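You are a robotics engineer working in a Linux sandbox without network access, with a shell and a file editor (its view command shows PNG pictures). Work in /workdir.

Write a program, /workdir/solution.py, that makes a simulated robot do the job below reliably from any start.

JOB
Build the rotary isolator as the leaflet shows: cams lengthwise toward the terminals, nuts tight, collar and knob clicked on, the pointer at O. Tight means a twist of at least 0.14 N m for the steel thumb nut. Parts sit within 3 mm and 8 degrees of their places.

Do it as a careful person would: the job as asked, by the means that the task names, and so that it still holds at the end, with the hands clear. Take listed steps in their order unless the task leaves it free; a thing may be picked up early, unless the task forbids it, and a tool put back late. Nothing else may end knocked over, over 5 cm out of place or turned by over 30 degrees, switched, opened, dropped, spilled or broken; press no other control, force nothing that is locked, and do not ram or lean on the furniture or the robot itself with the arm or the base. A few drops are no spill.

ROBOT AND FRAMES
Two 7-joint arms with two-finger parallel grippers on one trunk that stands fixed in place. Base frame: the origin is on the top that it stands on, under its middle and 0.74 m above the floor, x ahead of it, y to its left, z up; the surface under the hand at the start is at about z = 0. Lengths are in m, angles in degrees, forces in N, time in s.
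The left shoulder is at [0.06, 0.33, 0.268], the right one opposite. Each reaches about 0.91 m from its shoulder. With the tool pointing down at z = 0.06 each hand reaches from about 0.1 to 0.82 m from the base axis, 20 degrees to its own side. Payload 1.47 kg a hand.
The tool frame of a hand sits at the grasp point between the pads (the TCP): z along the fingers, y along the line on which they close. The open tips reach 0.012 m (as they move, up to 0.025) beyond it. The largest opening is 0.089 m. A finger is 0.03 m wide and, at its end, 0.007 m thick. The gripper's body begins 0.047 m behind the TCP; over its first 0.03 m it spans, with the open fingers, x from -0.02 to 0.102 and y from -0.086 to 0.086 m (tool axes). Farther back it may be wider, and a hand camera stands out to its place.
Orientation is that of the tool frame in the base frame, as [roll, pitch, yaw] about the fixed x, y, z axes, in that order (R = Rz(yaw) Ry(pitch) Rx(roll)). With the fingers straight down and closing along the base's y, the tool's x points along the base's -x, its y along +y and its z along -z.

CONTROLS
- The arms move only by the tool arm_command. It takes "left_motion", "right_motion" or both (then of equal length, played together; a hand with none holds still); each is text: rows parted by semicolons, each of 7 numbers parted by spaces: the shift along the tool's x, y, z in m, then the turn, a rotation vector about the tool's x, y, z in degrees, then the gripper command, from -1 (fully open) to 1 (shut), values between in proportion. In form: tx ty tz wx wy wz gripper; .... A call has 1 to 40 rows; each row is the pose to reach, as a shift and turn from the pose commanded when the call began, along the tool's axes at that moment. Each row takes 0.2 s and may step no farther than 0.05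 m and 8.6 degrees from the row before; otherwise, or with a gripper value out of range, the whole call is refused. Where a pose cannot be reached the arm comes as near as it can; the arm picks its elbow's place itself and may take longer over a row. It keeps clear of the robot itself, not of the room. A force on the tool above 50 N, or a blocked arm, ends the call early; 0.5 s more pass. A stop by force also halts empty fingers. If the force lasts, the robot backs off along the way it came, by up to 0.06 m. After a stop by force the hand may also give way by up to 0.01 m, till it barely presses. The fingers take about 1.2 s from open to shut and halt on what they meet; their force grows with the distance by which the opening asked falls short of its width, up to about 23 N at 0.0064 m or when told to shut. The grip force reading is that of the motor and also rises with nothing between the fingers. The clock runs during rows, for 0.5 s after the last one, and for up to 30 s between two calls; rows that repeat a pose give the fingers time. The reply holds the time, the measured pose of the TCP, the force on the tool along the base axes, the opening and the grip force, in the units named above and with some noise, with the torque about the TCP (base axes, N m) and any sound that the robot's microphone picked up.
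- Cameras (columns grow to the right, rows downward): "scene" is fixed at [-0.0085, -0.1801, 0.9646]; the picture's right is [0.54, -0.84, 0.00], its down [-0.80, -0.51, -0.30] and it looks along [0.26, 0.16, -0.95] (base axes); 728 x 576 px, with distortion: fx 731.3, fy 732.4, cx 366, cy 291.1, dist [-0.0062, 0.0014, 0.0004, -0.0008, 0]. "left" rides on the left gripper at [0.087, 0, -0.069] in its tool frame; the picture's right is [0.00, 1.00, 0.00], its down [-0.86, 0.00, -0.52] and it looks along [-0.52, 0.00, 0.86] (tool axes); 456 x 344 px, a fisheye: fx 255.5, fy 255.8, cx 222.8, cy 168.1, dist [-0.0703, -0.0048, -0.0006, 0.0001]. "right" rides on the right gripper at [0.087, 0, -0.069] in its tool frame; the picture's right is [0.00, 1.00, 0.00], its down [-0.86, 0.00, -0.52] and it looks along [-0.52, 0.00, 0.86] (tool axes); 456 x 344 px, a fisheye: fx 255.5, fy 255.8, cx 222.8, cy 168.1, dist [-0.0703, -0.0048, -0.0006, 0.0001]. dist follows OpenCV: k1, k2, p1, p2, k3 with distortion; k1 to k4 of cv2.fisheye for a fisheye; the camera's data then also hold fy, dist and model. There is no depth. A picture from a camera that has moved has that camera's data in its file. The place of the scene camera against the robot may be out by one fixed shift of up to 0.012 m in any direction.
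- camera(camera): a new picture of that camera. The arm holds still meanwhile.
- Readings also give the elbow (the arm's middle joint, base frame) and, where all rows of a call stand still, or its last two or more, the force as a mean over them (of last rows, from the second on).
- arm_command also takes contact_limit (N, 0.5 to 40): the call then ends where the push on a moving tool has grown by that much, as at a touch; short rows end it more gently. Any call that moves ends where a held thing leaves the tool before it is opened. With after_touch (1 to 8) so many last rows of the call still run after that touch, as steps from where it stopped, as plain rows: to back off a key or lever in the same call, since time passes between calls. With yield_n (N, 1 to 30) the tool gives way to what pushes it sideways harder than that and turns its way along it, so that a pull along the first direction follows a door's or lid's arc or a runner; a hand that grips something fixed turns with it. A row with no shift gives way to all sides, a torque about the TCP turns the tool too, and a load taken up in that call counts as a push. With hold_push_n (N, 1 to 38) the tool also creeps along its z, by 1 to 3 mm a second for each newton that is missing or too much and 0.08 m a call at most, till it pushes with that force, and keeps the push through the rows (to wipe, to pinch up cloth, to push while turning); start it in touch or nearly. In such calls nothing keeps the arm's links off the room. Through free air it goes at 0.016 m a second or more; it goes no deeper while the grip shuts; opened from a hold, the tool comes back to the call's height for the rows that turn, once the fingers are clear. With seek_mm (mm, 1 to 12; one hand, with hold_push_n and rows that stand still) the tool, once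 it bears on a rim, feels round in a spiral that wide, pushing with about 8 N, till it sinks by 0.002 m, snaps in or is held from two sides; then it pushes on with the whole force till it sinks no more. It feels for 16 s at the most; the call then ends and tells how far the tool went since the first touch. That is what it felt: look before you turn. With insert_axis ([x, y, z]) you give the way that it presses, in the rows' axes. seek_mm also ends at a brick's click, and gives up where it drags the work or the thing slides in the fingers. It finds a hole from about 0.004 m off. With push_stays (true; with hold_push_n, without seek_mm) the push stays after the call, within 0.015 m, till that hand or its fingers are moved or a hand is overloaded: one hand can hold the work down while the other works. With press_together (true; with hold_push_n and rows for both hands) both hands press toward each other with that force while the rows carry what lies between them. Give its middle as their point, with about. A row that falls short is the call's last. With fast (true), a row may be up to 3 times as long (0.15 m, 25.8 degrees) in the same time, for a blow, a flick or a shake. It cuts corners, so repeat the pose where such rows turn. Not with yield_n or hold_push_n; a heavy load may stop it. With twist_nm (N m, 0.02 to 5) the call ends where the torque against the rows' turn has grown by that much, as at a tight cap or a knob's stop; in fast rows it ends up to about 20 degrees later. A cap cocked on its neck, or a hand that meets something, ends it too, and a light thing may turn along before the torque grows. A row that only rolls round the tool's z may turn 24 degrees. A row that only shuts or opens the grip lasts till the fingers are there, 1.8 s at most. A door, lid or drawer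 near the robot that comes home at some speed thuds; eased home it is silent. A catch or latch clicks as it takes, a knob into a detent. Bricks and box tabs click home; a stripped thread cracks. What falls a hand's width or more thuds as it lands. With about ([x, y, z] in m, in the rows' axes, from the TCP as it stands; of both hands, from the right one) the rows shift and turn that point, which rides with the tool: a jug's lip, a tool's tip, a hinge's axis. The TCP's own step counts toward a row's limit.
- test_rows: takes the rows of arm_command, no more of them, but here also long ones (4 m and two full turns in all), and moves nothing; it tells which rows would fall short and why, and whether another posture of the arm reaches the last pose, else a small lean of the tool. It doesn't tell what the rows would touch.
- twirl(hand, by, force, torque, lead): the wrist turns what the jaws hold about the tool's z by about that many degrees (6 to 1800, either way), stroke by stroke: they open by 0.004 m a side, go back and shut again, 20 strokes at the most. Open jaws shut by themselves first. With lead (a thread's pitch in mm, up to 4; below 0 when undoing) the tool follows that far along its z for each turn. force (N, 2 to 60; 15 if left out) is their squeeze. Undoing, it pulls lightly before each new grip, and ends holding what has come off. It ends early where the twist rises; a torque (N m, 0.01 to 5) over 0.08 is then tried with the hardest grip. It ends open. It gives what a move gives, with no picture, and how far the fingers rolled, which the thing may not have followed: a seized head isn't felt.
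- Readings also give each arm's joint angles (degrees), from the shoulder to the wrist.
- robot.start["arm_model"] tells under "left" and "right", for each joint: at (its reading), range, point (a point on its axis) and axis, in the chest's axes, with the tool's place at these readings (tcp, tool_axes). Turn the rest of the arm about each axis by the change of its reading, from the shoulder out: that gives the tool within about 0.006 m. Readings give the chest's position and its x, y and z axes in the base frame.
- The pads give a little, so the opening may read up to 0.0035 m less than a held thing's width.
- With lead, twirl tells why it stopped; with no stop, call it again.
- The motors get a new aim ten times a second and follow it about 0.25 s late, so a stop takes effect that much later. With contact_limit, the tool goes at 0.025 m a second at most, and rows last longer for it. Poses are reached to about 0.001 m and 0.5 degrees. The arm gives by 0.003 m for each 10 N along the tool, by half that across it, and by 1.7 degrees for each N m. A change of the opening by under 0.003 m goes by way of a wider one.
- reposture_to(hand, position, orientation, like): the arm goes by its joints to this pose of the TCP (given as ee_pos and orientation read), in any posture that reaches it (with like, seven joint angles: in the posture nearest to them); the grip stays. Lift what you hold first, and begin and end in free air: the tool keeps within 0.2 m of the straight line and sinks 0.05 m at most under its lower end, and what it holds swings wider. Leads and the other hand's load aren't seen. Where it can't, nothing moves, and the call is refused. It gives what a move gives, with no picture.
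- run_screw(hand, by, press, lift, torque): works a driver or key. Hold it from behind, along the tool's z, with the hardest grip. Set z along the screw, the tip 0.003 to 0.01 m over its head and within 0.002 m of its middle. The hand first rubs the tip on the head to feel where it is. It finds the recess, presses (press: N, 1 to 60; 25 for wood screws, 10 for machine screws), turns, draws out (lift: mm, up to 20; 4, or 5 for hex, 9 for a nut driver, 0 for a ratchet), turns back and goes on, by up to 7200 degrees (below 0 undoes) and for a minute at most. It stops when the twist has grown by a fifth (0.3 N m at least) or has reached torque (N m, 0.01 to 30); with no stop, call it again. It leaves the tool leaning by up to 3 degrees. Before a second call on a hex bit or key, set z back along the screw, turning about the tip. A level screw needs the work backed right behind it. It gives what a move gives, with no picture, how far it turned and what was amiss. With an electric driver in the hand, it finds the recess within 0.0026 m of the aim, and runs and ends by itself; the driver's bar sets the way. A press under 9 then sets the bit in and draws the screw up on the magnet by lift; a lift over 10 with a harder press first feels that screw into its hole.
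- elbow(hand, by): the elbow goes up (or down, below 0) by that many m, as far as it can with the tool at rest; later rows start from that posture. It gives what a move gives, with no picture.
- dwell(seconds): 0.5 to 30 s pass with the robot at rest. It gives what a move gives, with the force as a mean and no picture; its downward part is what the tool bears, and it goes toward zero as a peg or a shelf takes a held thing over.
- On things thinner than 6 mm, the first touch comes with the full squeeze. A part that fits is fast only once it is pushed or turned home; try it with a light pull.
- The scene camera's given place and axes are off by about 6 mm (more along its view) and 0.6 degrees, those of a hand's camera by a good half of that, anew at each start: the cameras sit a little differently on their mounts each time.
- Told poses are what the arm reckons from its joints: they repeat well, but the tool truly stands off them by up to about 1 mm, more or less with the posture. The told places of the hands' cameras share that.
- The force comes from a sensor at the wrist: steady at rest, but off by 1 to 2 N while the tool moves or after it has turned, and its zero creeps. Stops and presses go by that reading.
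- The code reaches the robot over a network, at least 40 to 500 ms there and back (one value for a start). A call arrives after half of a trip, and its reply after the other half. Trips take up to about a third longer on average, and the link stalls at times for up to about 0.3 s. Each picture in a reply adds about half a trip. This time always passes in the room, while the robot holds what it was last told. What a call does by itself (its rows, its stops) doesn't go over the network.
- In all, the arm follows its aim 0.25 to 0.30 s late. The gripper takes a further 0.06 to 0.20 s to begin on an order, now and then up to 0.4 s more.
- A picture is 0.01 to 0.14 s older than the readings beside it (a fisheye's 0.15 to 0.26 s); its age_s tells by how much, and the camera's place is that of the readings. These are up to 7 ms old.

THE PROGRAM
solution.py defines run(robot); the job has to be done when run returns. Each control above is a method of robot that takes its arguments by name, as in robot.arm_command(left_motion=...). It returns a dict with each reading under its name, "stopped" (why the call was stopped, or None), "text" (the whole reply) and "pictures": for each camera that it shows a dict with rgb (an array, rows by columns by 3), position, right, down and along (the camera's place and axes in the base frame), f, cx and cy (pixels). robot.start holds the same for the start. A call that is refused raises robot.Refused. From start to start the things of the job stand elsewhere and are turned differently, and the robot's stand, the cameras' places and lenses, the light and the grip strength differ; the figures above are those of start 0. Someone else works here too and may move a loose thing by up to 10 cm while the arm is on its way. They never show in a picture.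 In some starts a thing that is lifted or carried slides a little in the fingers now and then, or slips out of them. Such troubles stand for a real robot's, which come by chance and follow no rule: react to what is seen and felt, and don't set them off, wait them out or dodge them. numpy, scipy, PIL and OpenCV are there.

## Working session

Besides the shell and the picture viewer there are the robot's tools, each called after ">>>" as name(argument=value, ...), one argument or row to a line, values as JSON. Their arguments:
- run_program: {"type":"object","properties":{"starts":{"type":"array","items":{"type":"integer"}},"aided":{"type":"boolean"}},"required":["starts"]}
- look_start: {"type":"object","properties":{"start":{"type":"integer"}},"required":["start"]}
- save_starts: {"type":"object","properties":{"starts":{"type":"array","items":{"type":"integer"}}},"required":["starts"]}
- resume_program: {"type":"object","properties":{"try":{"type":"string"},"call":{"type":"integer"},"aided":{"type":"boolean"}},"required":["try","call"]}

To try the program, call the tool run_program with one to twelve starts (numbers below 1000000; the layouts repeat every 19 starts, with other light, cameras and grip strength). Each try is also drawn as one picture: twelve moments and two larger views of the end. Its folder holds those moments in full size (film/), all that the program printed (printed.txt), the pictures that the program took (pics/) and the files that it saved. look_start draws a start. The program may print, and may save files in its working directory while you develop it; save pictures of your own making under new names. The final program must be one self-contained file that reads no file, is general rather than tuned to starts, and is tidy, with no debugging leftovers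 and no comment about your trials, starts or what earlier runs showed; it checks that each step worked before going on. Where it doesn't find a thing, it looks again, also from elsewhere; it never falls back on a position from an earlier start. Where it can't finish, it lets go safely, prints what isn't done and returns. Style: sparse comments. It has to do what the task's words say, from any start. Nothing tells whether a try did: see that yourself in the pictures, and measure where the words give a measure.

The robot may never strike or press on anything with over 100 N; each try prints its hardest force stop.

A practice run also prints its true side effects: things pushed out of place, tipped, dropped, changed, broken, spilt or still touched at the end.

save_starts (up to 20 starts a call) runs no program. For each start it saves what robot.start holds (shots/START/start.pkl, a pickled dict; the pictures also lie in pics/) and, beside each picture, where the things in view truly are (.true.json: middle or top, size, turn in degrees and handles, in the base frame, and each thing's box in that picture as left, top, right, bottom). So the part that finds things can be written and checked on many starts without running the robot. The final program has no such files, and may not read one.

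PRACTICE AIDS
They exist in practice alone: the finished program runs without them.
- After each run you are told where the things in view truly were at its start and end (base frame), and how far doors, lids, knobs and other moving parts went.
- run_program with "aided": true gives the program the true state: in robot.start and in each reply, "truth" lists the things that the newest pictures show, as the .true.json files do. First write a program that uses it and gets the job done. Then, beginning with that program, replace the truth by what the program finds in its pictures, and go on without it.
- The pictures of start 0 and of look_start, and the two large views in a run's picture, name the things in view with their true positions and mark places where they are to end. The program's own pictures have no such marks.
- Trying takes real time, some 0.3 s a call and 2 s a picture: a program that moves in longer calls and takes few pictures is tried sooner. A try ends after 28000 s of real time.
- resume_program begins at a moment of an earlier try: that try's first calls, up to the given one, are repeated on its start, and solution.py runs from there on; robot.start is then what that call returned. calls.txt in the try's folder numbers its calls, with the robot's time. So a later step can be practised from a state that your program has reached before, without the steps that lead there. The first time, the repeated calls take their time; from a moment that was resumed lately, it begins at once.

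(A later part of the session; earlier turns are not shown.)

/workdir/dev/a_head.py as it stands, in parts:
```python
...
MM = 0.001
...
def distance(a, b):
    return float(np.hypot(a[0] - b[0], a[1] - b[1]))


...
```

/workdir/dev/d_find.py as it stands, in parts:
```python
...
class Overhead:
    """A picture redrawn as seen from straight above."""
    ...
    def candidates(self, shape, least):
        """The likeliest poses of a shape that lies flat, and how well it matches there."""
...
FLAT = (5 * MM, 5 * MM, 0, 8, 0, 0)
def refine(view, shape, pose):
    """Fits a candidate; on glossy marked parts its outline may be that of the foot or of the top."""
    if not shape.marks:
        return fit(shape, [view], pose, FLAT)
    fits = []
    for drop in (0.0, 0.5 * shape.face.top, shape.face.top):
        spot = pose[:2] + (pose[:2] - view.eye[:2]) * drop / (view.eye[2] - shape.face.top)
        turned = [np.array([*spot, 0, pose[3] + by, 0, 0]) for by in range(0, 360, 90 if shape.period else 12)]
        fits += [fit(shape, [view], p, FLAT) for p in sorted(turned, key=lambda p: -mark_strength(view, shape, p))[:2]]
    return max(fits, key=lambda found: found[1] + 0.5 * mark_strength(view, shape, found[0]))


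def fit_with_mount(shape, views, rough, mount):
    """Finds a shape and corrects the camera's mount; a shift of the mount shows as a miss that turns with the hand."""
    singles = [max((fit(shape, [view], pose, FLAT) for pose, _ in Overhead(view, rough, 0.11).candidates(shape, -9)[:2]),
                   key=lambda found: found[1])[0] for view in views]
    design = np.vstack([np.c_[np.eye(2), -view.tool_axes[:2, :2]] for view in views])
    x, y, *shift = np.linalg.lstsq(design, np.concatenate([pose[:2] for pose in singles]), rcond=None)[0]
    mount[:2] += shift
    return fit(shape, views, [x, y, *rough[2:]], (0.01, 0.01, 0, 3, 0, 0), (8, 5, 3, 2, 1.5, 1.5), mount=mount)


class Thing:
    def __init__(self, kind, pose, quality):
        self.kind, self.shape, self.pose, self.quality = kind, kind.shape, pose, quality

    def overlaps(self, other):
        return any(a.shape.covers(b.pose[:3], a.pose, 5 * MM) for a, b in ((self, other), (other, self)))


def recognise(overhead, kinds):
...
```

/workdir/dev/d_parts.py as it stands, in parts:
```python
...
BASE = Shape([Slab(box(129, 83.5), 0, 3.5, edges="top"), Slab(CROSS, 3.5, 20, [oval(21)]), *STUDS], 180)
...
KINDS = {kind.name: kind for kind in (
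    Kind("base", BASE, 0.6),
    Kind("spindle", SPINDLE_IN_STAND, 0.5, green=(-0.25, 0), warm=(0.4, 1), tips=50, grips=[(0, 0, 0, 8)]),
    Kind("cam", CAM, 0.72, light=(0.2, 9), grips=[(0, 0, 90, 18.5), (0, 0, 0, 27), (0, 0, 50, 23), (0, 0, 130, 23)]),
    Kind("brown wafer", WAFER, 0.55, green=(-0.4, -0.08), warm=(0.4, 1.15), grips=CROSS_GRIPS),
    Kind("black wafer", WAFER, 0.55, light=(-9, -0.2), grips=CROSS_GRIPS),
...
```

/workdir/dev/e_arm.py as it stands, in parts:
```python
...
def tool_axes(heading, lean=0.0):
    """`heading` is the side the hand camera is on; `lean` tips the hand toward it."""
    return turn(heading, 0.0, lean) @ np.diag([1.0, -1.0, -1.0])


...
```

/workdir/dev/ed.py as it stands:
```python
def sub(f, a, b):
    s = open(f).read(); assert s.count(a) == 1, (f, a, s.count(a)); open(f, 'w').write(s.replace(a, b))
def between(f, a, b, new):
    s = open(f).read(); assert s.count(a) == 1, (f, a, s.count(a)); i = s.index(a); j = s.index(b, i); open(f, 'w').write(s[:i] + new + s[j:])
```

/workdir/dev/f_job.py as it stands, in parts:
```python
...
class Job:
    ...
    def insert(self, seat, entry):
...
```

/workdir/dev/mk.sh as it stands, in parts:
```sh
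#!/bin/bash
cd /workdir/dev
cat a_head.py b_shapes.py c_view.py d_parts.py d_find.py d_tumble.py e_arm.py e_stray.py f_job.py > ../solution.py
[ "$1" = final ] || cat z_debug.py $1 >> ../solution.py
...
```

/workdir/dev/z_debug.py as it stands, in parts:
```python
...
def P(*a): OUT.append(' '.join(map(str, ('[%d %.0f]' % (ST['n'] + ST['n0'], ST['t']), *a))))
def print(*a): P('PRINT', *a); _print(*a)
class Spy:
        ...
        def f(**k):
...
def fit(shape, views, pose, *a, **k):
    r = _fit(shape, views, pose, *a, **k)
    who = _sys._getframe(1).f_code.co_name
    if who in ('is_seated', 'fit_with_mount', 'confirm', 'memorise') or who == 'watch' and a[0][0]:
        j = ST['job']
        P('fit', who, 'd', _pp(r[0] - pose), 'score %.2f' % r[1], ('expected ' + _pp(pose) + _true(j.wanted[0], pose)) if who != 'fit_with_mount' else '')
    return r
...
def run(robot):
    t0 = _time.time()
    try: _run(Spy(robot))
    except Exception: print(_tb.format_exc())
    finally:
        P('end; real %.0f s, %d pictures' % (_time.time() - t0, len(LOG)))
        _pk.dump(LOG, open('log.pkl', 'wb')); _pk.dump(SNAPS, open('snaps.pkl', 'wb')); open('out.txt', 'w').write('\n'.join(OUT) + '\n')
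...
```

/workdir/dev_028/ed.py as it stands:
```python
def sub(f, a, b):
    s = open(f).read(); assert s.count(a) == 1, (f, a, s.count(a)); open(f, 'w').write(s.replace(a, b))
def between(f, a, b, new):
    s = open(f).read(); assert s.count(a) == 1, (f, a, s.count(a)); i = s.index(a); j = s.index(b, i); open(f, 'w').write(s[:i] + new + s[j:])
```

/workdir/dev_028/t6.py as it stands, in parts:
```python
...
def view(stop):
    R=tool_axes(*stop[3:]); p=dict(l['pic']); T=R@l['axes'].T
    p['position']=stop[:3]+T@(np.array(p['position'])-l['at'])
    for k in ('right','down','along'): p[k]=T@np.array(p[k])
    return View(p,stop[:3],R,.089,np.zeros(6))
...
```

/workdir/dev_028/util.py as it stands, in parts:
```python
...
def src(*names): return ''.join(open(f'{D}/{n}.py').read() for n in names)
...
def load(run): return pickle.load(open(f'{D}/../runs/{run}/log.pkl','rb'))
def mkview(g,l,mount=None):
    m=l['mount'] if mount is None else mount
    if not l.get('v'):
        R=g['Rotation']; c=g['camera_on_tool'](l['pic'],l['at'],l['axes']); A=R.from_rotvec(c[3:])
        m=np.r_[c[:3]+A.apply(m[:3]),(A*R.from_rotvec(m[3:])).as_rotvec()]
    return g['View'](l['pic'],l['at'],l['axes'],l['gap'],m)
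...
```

View /workdir/v/a.png

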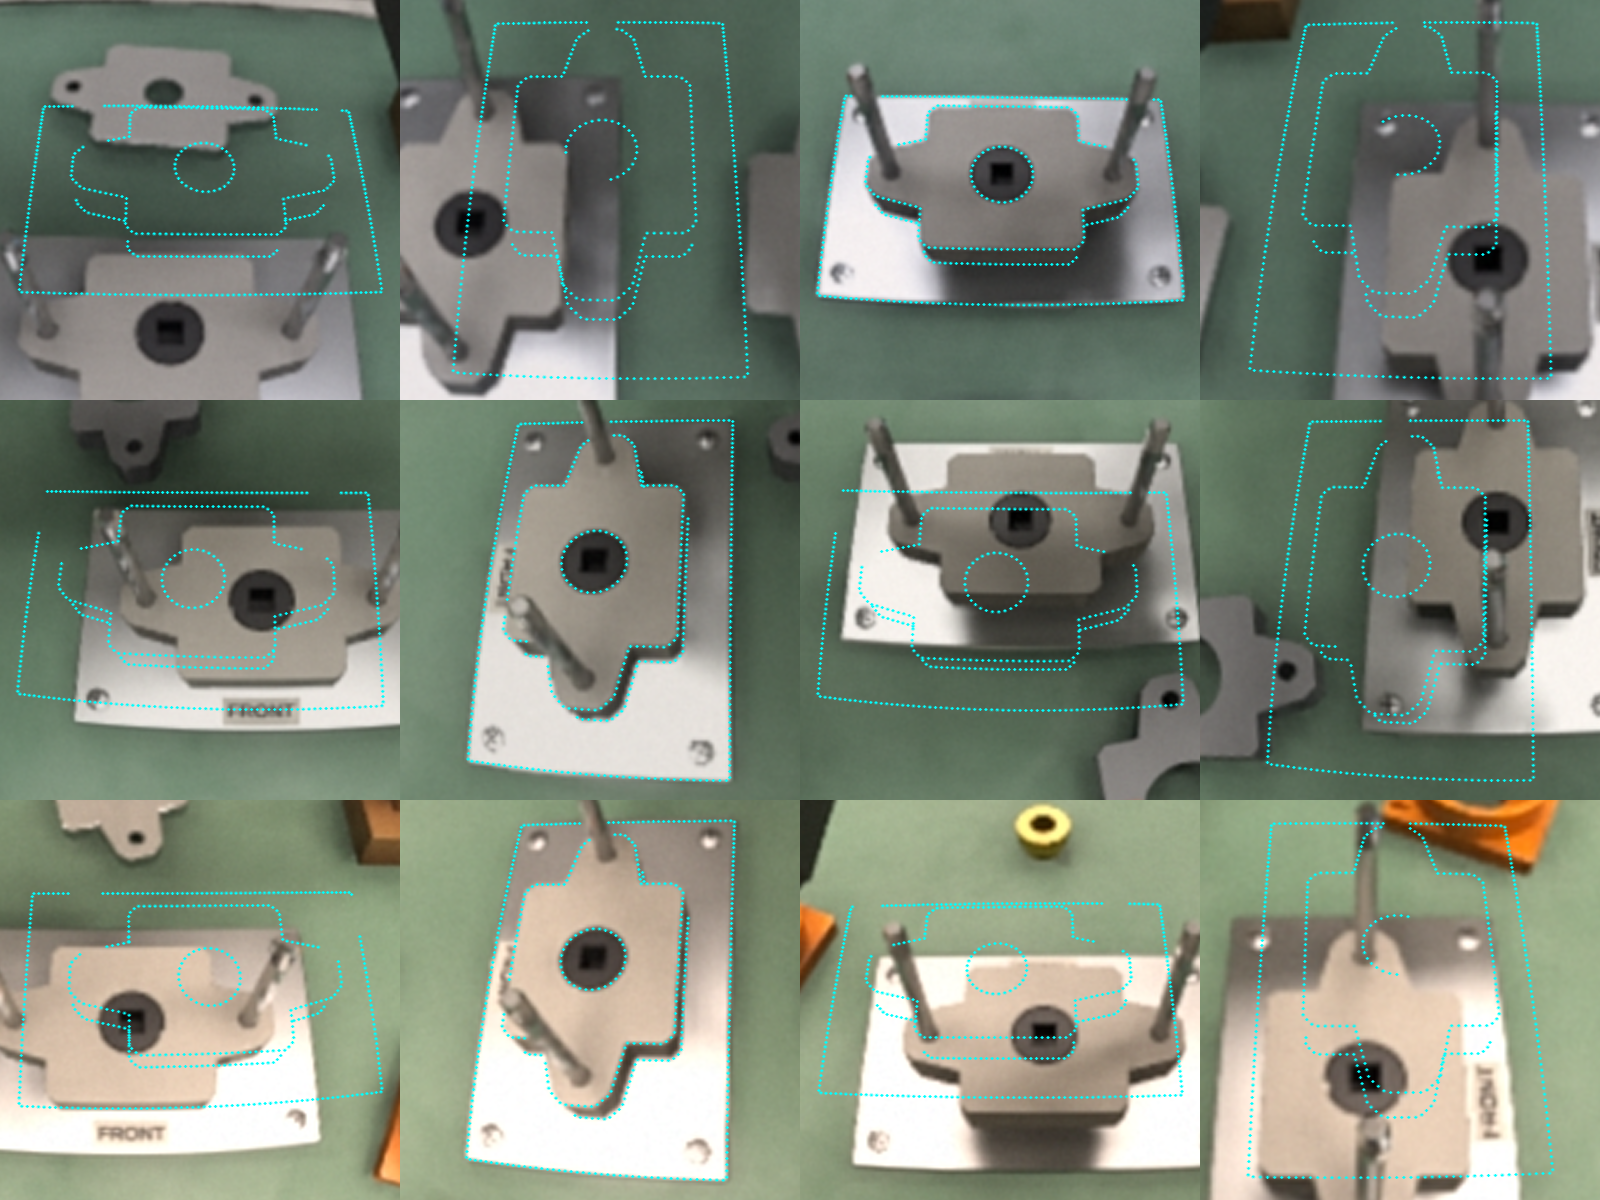

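```bash
cd /workdir/dev; export OMP_NUM_THREADS=1 OPENBLAS_NUM_THREADS=1; cat > /tmp/e3.py <<'EOF'
import sys; sys.path.insert(0,'/workdir/dev')
from ed import *
F='d_find.py'
between(F,'def fit_with_mount','class Thing:','''def fit_afloat(view, shape, pose):
    """Fits a large shape with its height left free, as an uncorrected camera may be well off in height."""
    return max((fit(shape, [view], pose + [0, 0, z, 0, 0, 0], (8 * MM, 8 * MM, 8 * MM, 5, 0, 0), (8, 5, 3, 2, 1.5))
                for z in (0, -9 * MM, 9 * MM)), key=lambda found: found[1])


def fit_with_mount(shape, views, rough, mount):
    """Finds a shape and corrects the camera's mount; a shift of the mount shows as a miss that turns with the hand."""
    singles = [fit_afloat(view, shape, Overhead(view, rough, 0.11).candidates(shape, -9)[0][0])[0] for view in views]
    design = np.vstack([np.c_[np.eye(3, 2), -view.tool_axes] for view in views])
    x, y, *shift = np.linalg.lstsq(design, np.concatenate([pose[:3] for pose in singles]), rcond=None)[0]
    mount[:3] += shift
    return fit(shape, views, [x, y, 0, *rough[3:]], (0.01, 0.01, 0, 3, 0, 0), (8, 5, 3, 2, 1.5, 1.5), mount=mount)


''')
sub(F,'''    if not shape.marks:
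        return fit(shape, [view], pose, FLAT)
''','''    if shape is BASE:
        pose, score = fit_afloat(view, shape, pose)
        return pose * [1, 1, 0, 1, 1, 1], score
    if not shape.marks:
        return fit(shape, [view], pose, FLAT)
''')
EOF
python3 /tmp/e3.py
cat > t33.py <<'EOF'
from util import *
import sys,glob,time
g={}; exec(src('a_head','b_shapes','c_view','d_parts','d_find'),g); globals().update(g)
np.set_printoptions(precision=1,suppress=True,linewidth=200)
def one(run):
    L=[l for l in load(run) if l['step']==0 and l['hold'] is None][:40]; out=[]
    if not L or not L[0].get('v'): return out
    hub=[t for l in L for t in l['truth'] or [] if 'hub' in t['name']]
    if not hub: return out
    hub=np.array(hub[0]['centre']); rng=np.random.default_rng(len(run)+int(run.split('start')[1]))
    for arm in ('left','right'):
        C=[l for l in L if l['tag']=='calibrate' and l['arm']==arm][:4]
        if len(C)<3: continue
        told=C[0]['mount'].copy(); ref=None
        for trial in range(3):
            m=told.copy()
            if trial:
                ax=Rotation.from_rotvec(ref[3:]).as_matrix()
                m=ref.copy(); m[:3]+=ax@[rng.normal()*.005,rng.normal()*.005,(.016,-.016)[trial-1]]; m[3:]+=rng.normal(size=3)*.008
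            rough=np.array([*(hub[:2]+rng.normal(size=2)*.006),0,90,0,0]); found=''
            if arm=='left':
                first=[l for l in L if l['tag']=='view_from' and l['arm']==arm][:5]; found='NOBASE'
                for i,l in enumerate(first[::-1]):
                    v=mkview(g,l,m); th=recognise(Overhead(v,v.eye-0.06*v.tool_axes[:,0],0.28),[KINDS['base']])
                    if th: rough=th[0].pose; found='view %d q %.2f err %.0f'%(i,th[0].quality,1000*distance(rough,hub)); break
            t0=time.time(); views=[mkview(g,l,m) for l in C]
            p,s=fit_with_mount(BASE,views,rough,m)
            if not trial: ref=m.copy()
            out.append((s,'%s %s t%d score %.2f err %.1f mount d %s %s %.1fs'%(run,arm,trial,s,1000*distance(p,hub),((m-(ref if trial else told))[:3]*1000)@Rotation.from_rotvec(m[3:]).as_matrix(),found,time.time()-t0)))
    return out
if __name__=='__main__':
    from multiprocessing import Pool
    runs=[f.split('/')[2] for r in sys.argv[1:] for f in sorted(glob.glob('../runs/%s*/log.pkl'%r))]
    with Pool(2) as P: R=sum(P.map(one,runs,chunksize=1),[])
    open('/tmp/t33.txt','w').write('\n'.join(r[1] for r in R)+'\n')
    print(len(R))
    for r in sorted(R)[:10]: print(r[1])
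EOF
time python3 t33.py 027 029 030 031; grep -c NOBASE /tmp/t33.txt; grep -v "view 0" /tmp/t33.txt | grep left | head -30; grep " t0 " /tmp/t33.txt | grep 031 | head -30
```

```text
192
030_start28 right t1 score 0.77 err 0.2 mount d [-0.5 -0.1 -0. ]  1.1s
027_start12 right t2 score 0.77 err 0.1 mount d [ 0.2  0.1 -0.1]  1.2s
030_start28 right t2 score 0.77 err 0.2 mount d [-0.1  0.2 -0. ]  1.1s
030_start28 right t0 score 0.77 err 0.2 mount d [ 1.7  2.8 -0.6]  1.1s
027_start12 right t0 score 0.77 err 0.2 mount d [0.6 0.5 4.1]  1.2s
027_start12 right t1 score 0.77 err 0.2 mount d [-0.2  0.1  0. ]  1.2s
029_start3 right t1 score 0.77 err 0.9 mount d [0.6 1.  0.2]  1.2s
030_start30 left t2 score 0.77 err 0.2 mount d [ 0.1  0.4 -0. ] view 0 q 1.84 err 18 1.2s
027_start17 left t2 score 0.77 err 0.1 mount d [-0.5 -0.2  0. ] view 0 q 1.71 err 8 1.3s
029_start3 right t2 score 0.78 err 0.9 mount d [0.8 0.3 0.1]  1.1s
0
027_start9 left t0 score 0.82 err 0.0 mount d [-1.6  1.   0.1] view 2 q 1.63 err 3 1.2s
027_start9 left t1 score 0.82 err 0.1 mount d [ 0.5 -0.1 -0. ] view 2 q 1.43 err 8 1.2s
027_start9 left t2 score 0.82 err 0.0 mount d [ 0.1  0.1 -0. ] view 2 q 1.84 err 14 1.2s
030_start25 left t0 score 0.84 err 0.3 mount d [0.4 1.4 3.5] view 2 q 1.55 err 1 1.1s
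030_start25 left t1 score 0.84 err 0.3 mount d [0.3 0.6 0. ] view 3 q 1.50 err 6 1.1s
030_start25 left t2 score 0.84 err 0.3 mount d [0.  0.3 0. ] view 2 q 1.55 err 6 1.2s
030_start28 left t0 score 0.82 err 0.1 mount d [0.2 5.  3.7] view 2 q 1.62 err 7 1.2s
030_start28 left t1 score 0.82 err 0.1 mount d [-0.2 -0.1  0. ] view 2 q 1.47 err 8 1.1s
030_start28 left t2 score 0.82 err 0.1 mount d [ 0.1 -0.2 -0. ] view 2 q 1.75 err 8 1.1s
030_start32 left t0 score 0.79 err 0.3 mount d [-1.8  6.8 -1.2] view 2 q 1.54 err 7 1.1s
030_start32 left t1 score 0.79 err 0.3 mount d [-0.7 -0.3  0. ] view 2 q 1.49 err 8 1.0s
030_start32 left t2 score 0.79 err 0.3 mount d [ 0.2 -0.2 -0. ] view 2 q 1.81 err 10 1.0s
030_start34 left t0 score 0.82 err 0.4 mount d [ 2.1  3.7 -1.4] view 3 q 1.69 err 4 1.0s
030_start34 left t1 score 0.82 err 0.4 mount d [ 0.3  0.1 -0. ] view 3 q 1.59 err 13 1.0s
030_start34 left t2 score 0.82 err 0.4 mount d [ 0.3 -0.1 -0. ] view 3 q 1.86 err 7 1.0s
031_start44 left t0 score 0.81 err 0.2 mount d [-2.7  2.2 -0.8] view 2 q 1.43 err 2 1.2s
031_start44 left t1 score 0.81 err 0.2 mount d [-0.2 -0.1 -0.1] view 3 q 1.49 err 19 1.3s
031_start44 left t2 score 0.81 err 0.2 mount d [0.3 0.6 0. ] view 2 q 1.58 err 15 1.2s
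031_start37 left t0 score 0.81 err 0.7 mount d [ 2.1  4.1 -3. ] view 0 q 1.59 err 4 1.1s
031_start37 right t0 score 0.85 err 0.1 mount d [-1.7  0.6  1.9]  1.1s
031_start38 left t0 score 0.83 err 0.7 mount d [ 1.6  2.6 -3.7] view 0 q 1.61 err 3 1.0s
031_start38 right t0 score 0.81 err 0.4 mount d [-1.5  1.1 -0.6]  0.9s
031_start39 left t0 score 0.80 err 0.3 mount d [0.9 5.9 9.8] view 0 q 1.55 err 10 1.0s
031_start39 right t0 score 0.81 err 0.3 mount d [ 1.4 -0.6  3.7]  1.0s
031_start40 left t0 score 0.82 err 0.5 mount d [ 1.8  2.2 -7.3] view 0 q 1.64 err 6 1.0s
031_start40 right t0 score 0.82 err 0.6 mount d [-0.4  1.1 -3.3]  1.0s
031_start41 left t0 score 0.81 err 0.5 mount d [-4.8  5.3 -3.8] view 0 q 1.51 err 5 1.0s
031_start41 right t0 score 0.83 err 0.2 mount d [-2.7  2.7 -0.8]  1.2s
031_start42 left t0 score 0.83 err 0.1 mount d [ 0.3  1.2 -6.4] view 0 q 1.60 err 2 1.3s
031_start43 left t0 score 0.83 err 0.3 mount d [ 0.6  3.5 -8. ] view 0 q 1.60 err 2 1.1s
031_start44 left t0 score 0.81 err 0.2 mount d [-2.7  2.2 -0.8] view 2 q 1.43 err 2 1.2s
031_start44 right t0 score 0.82 err 0.1 mount d [1.3 3.5 2.1]  1.3s
031_start45 left t0 score 0.82 err 0.4 mount d [ 0.4  2.7 -8.2] view 0 q 1.62 err 5 1.2s
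031_start46 left t0 score 0.81 err 0.7 mount d [ 0.3 -0.8 -4.3] view 0 q 1.67 err 5 1.2s
031_start46 right t0 score 0.82 err 0.6 mount d [-2.4  2.3  3.1]  1.2s
real	2m30.102s
user	4m46.137s
sys	0m3.164s
```

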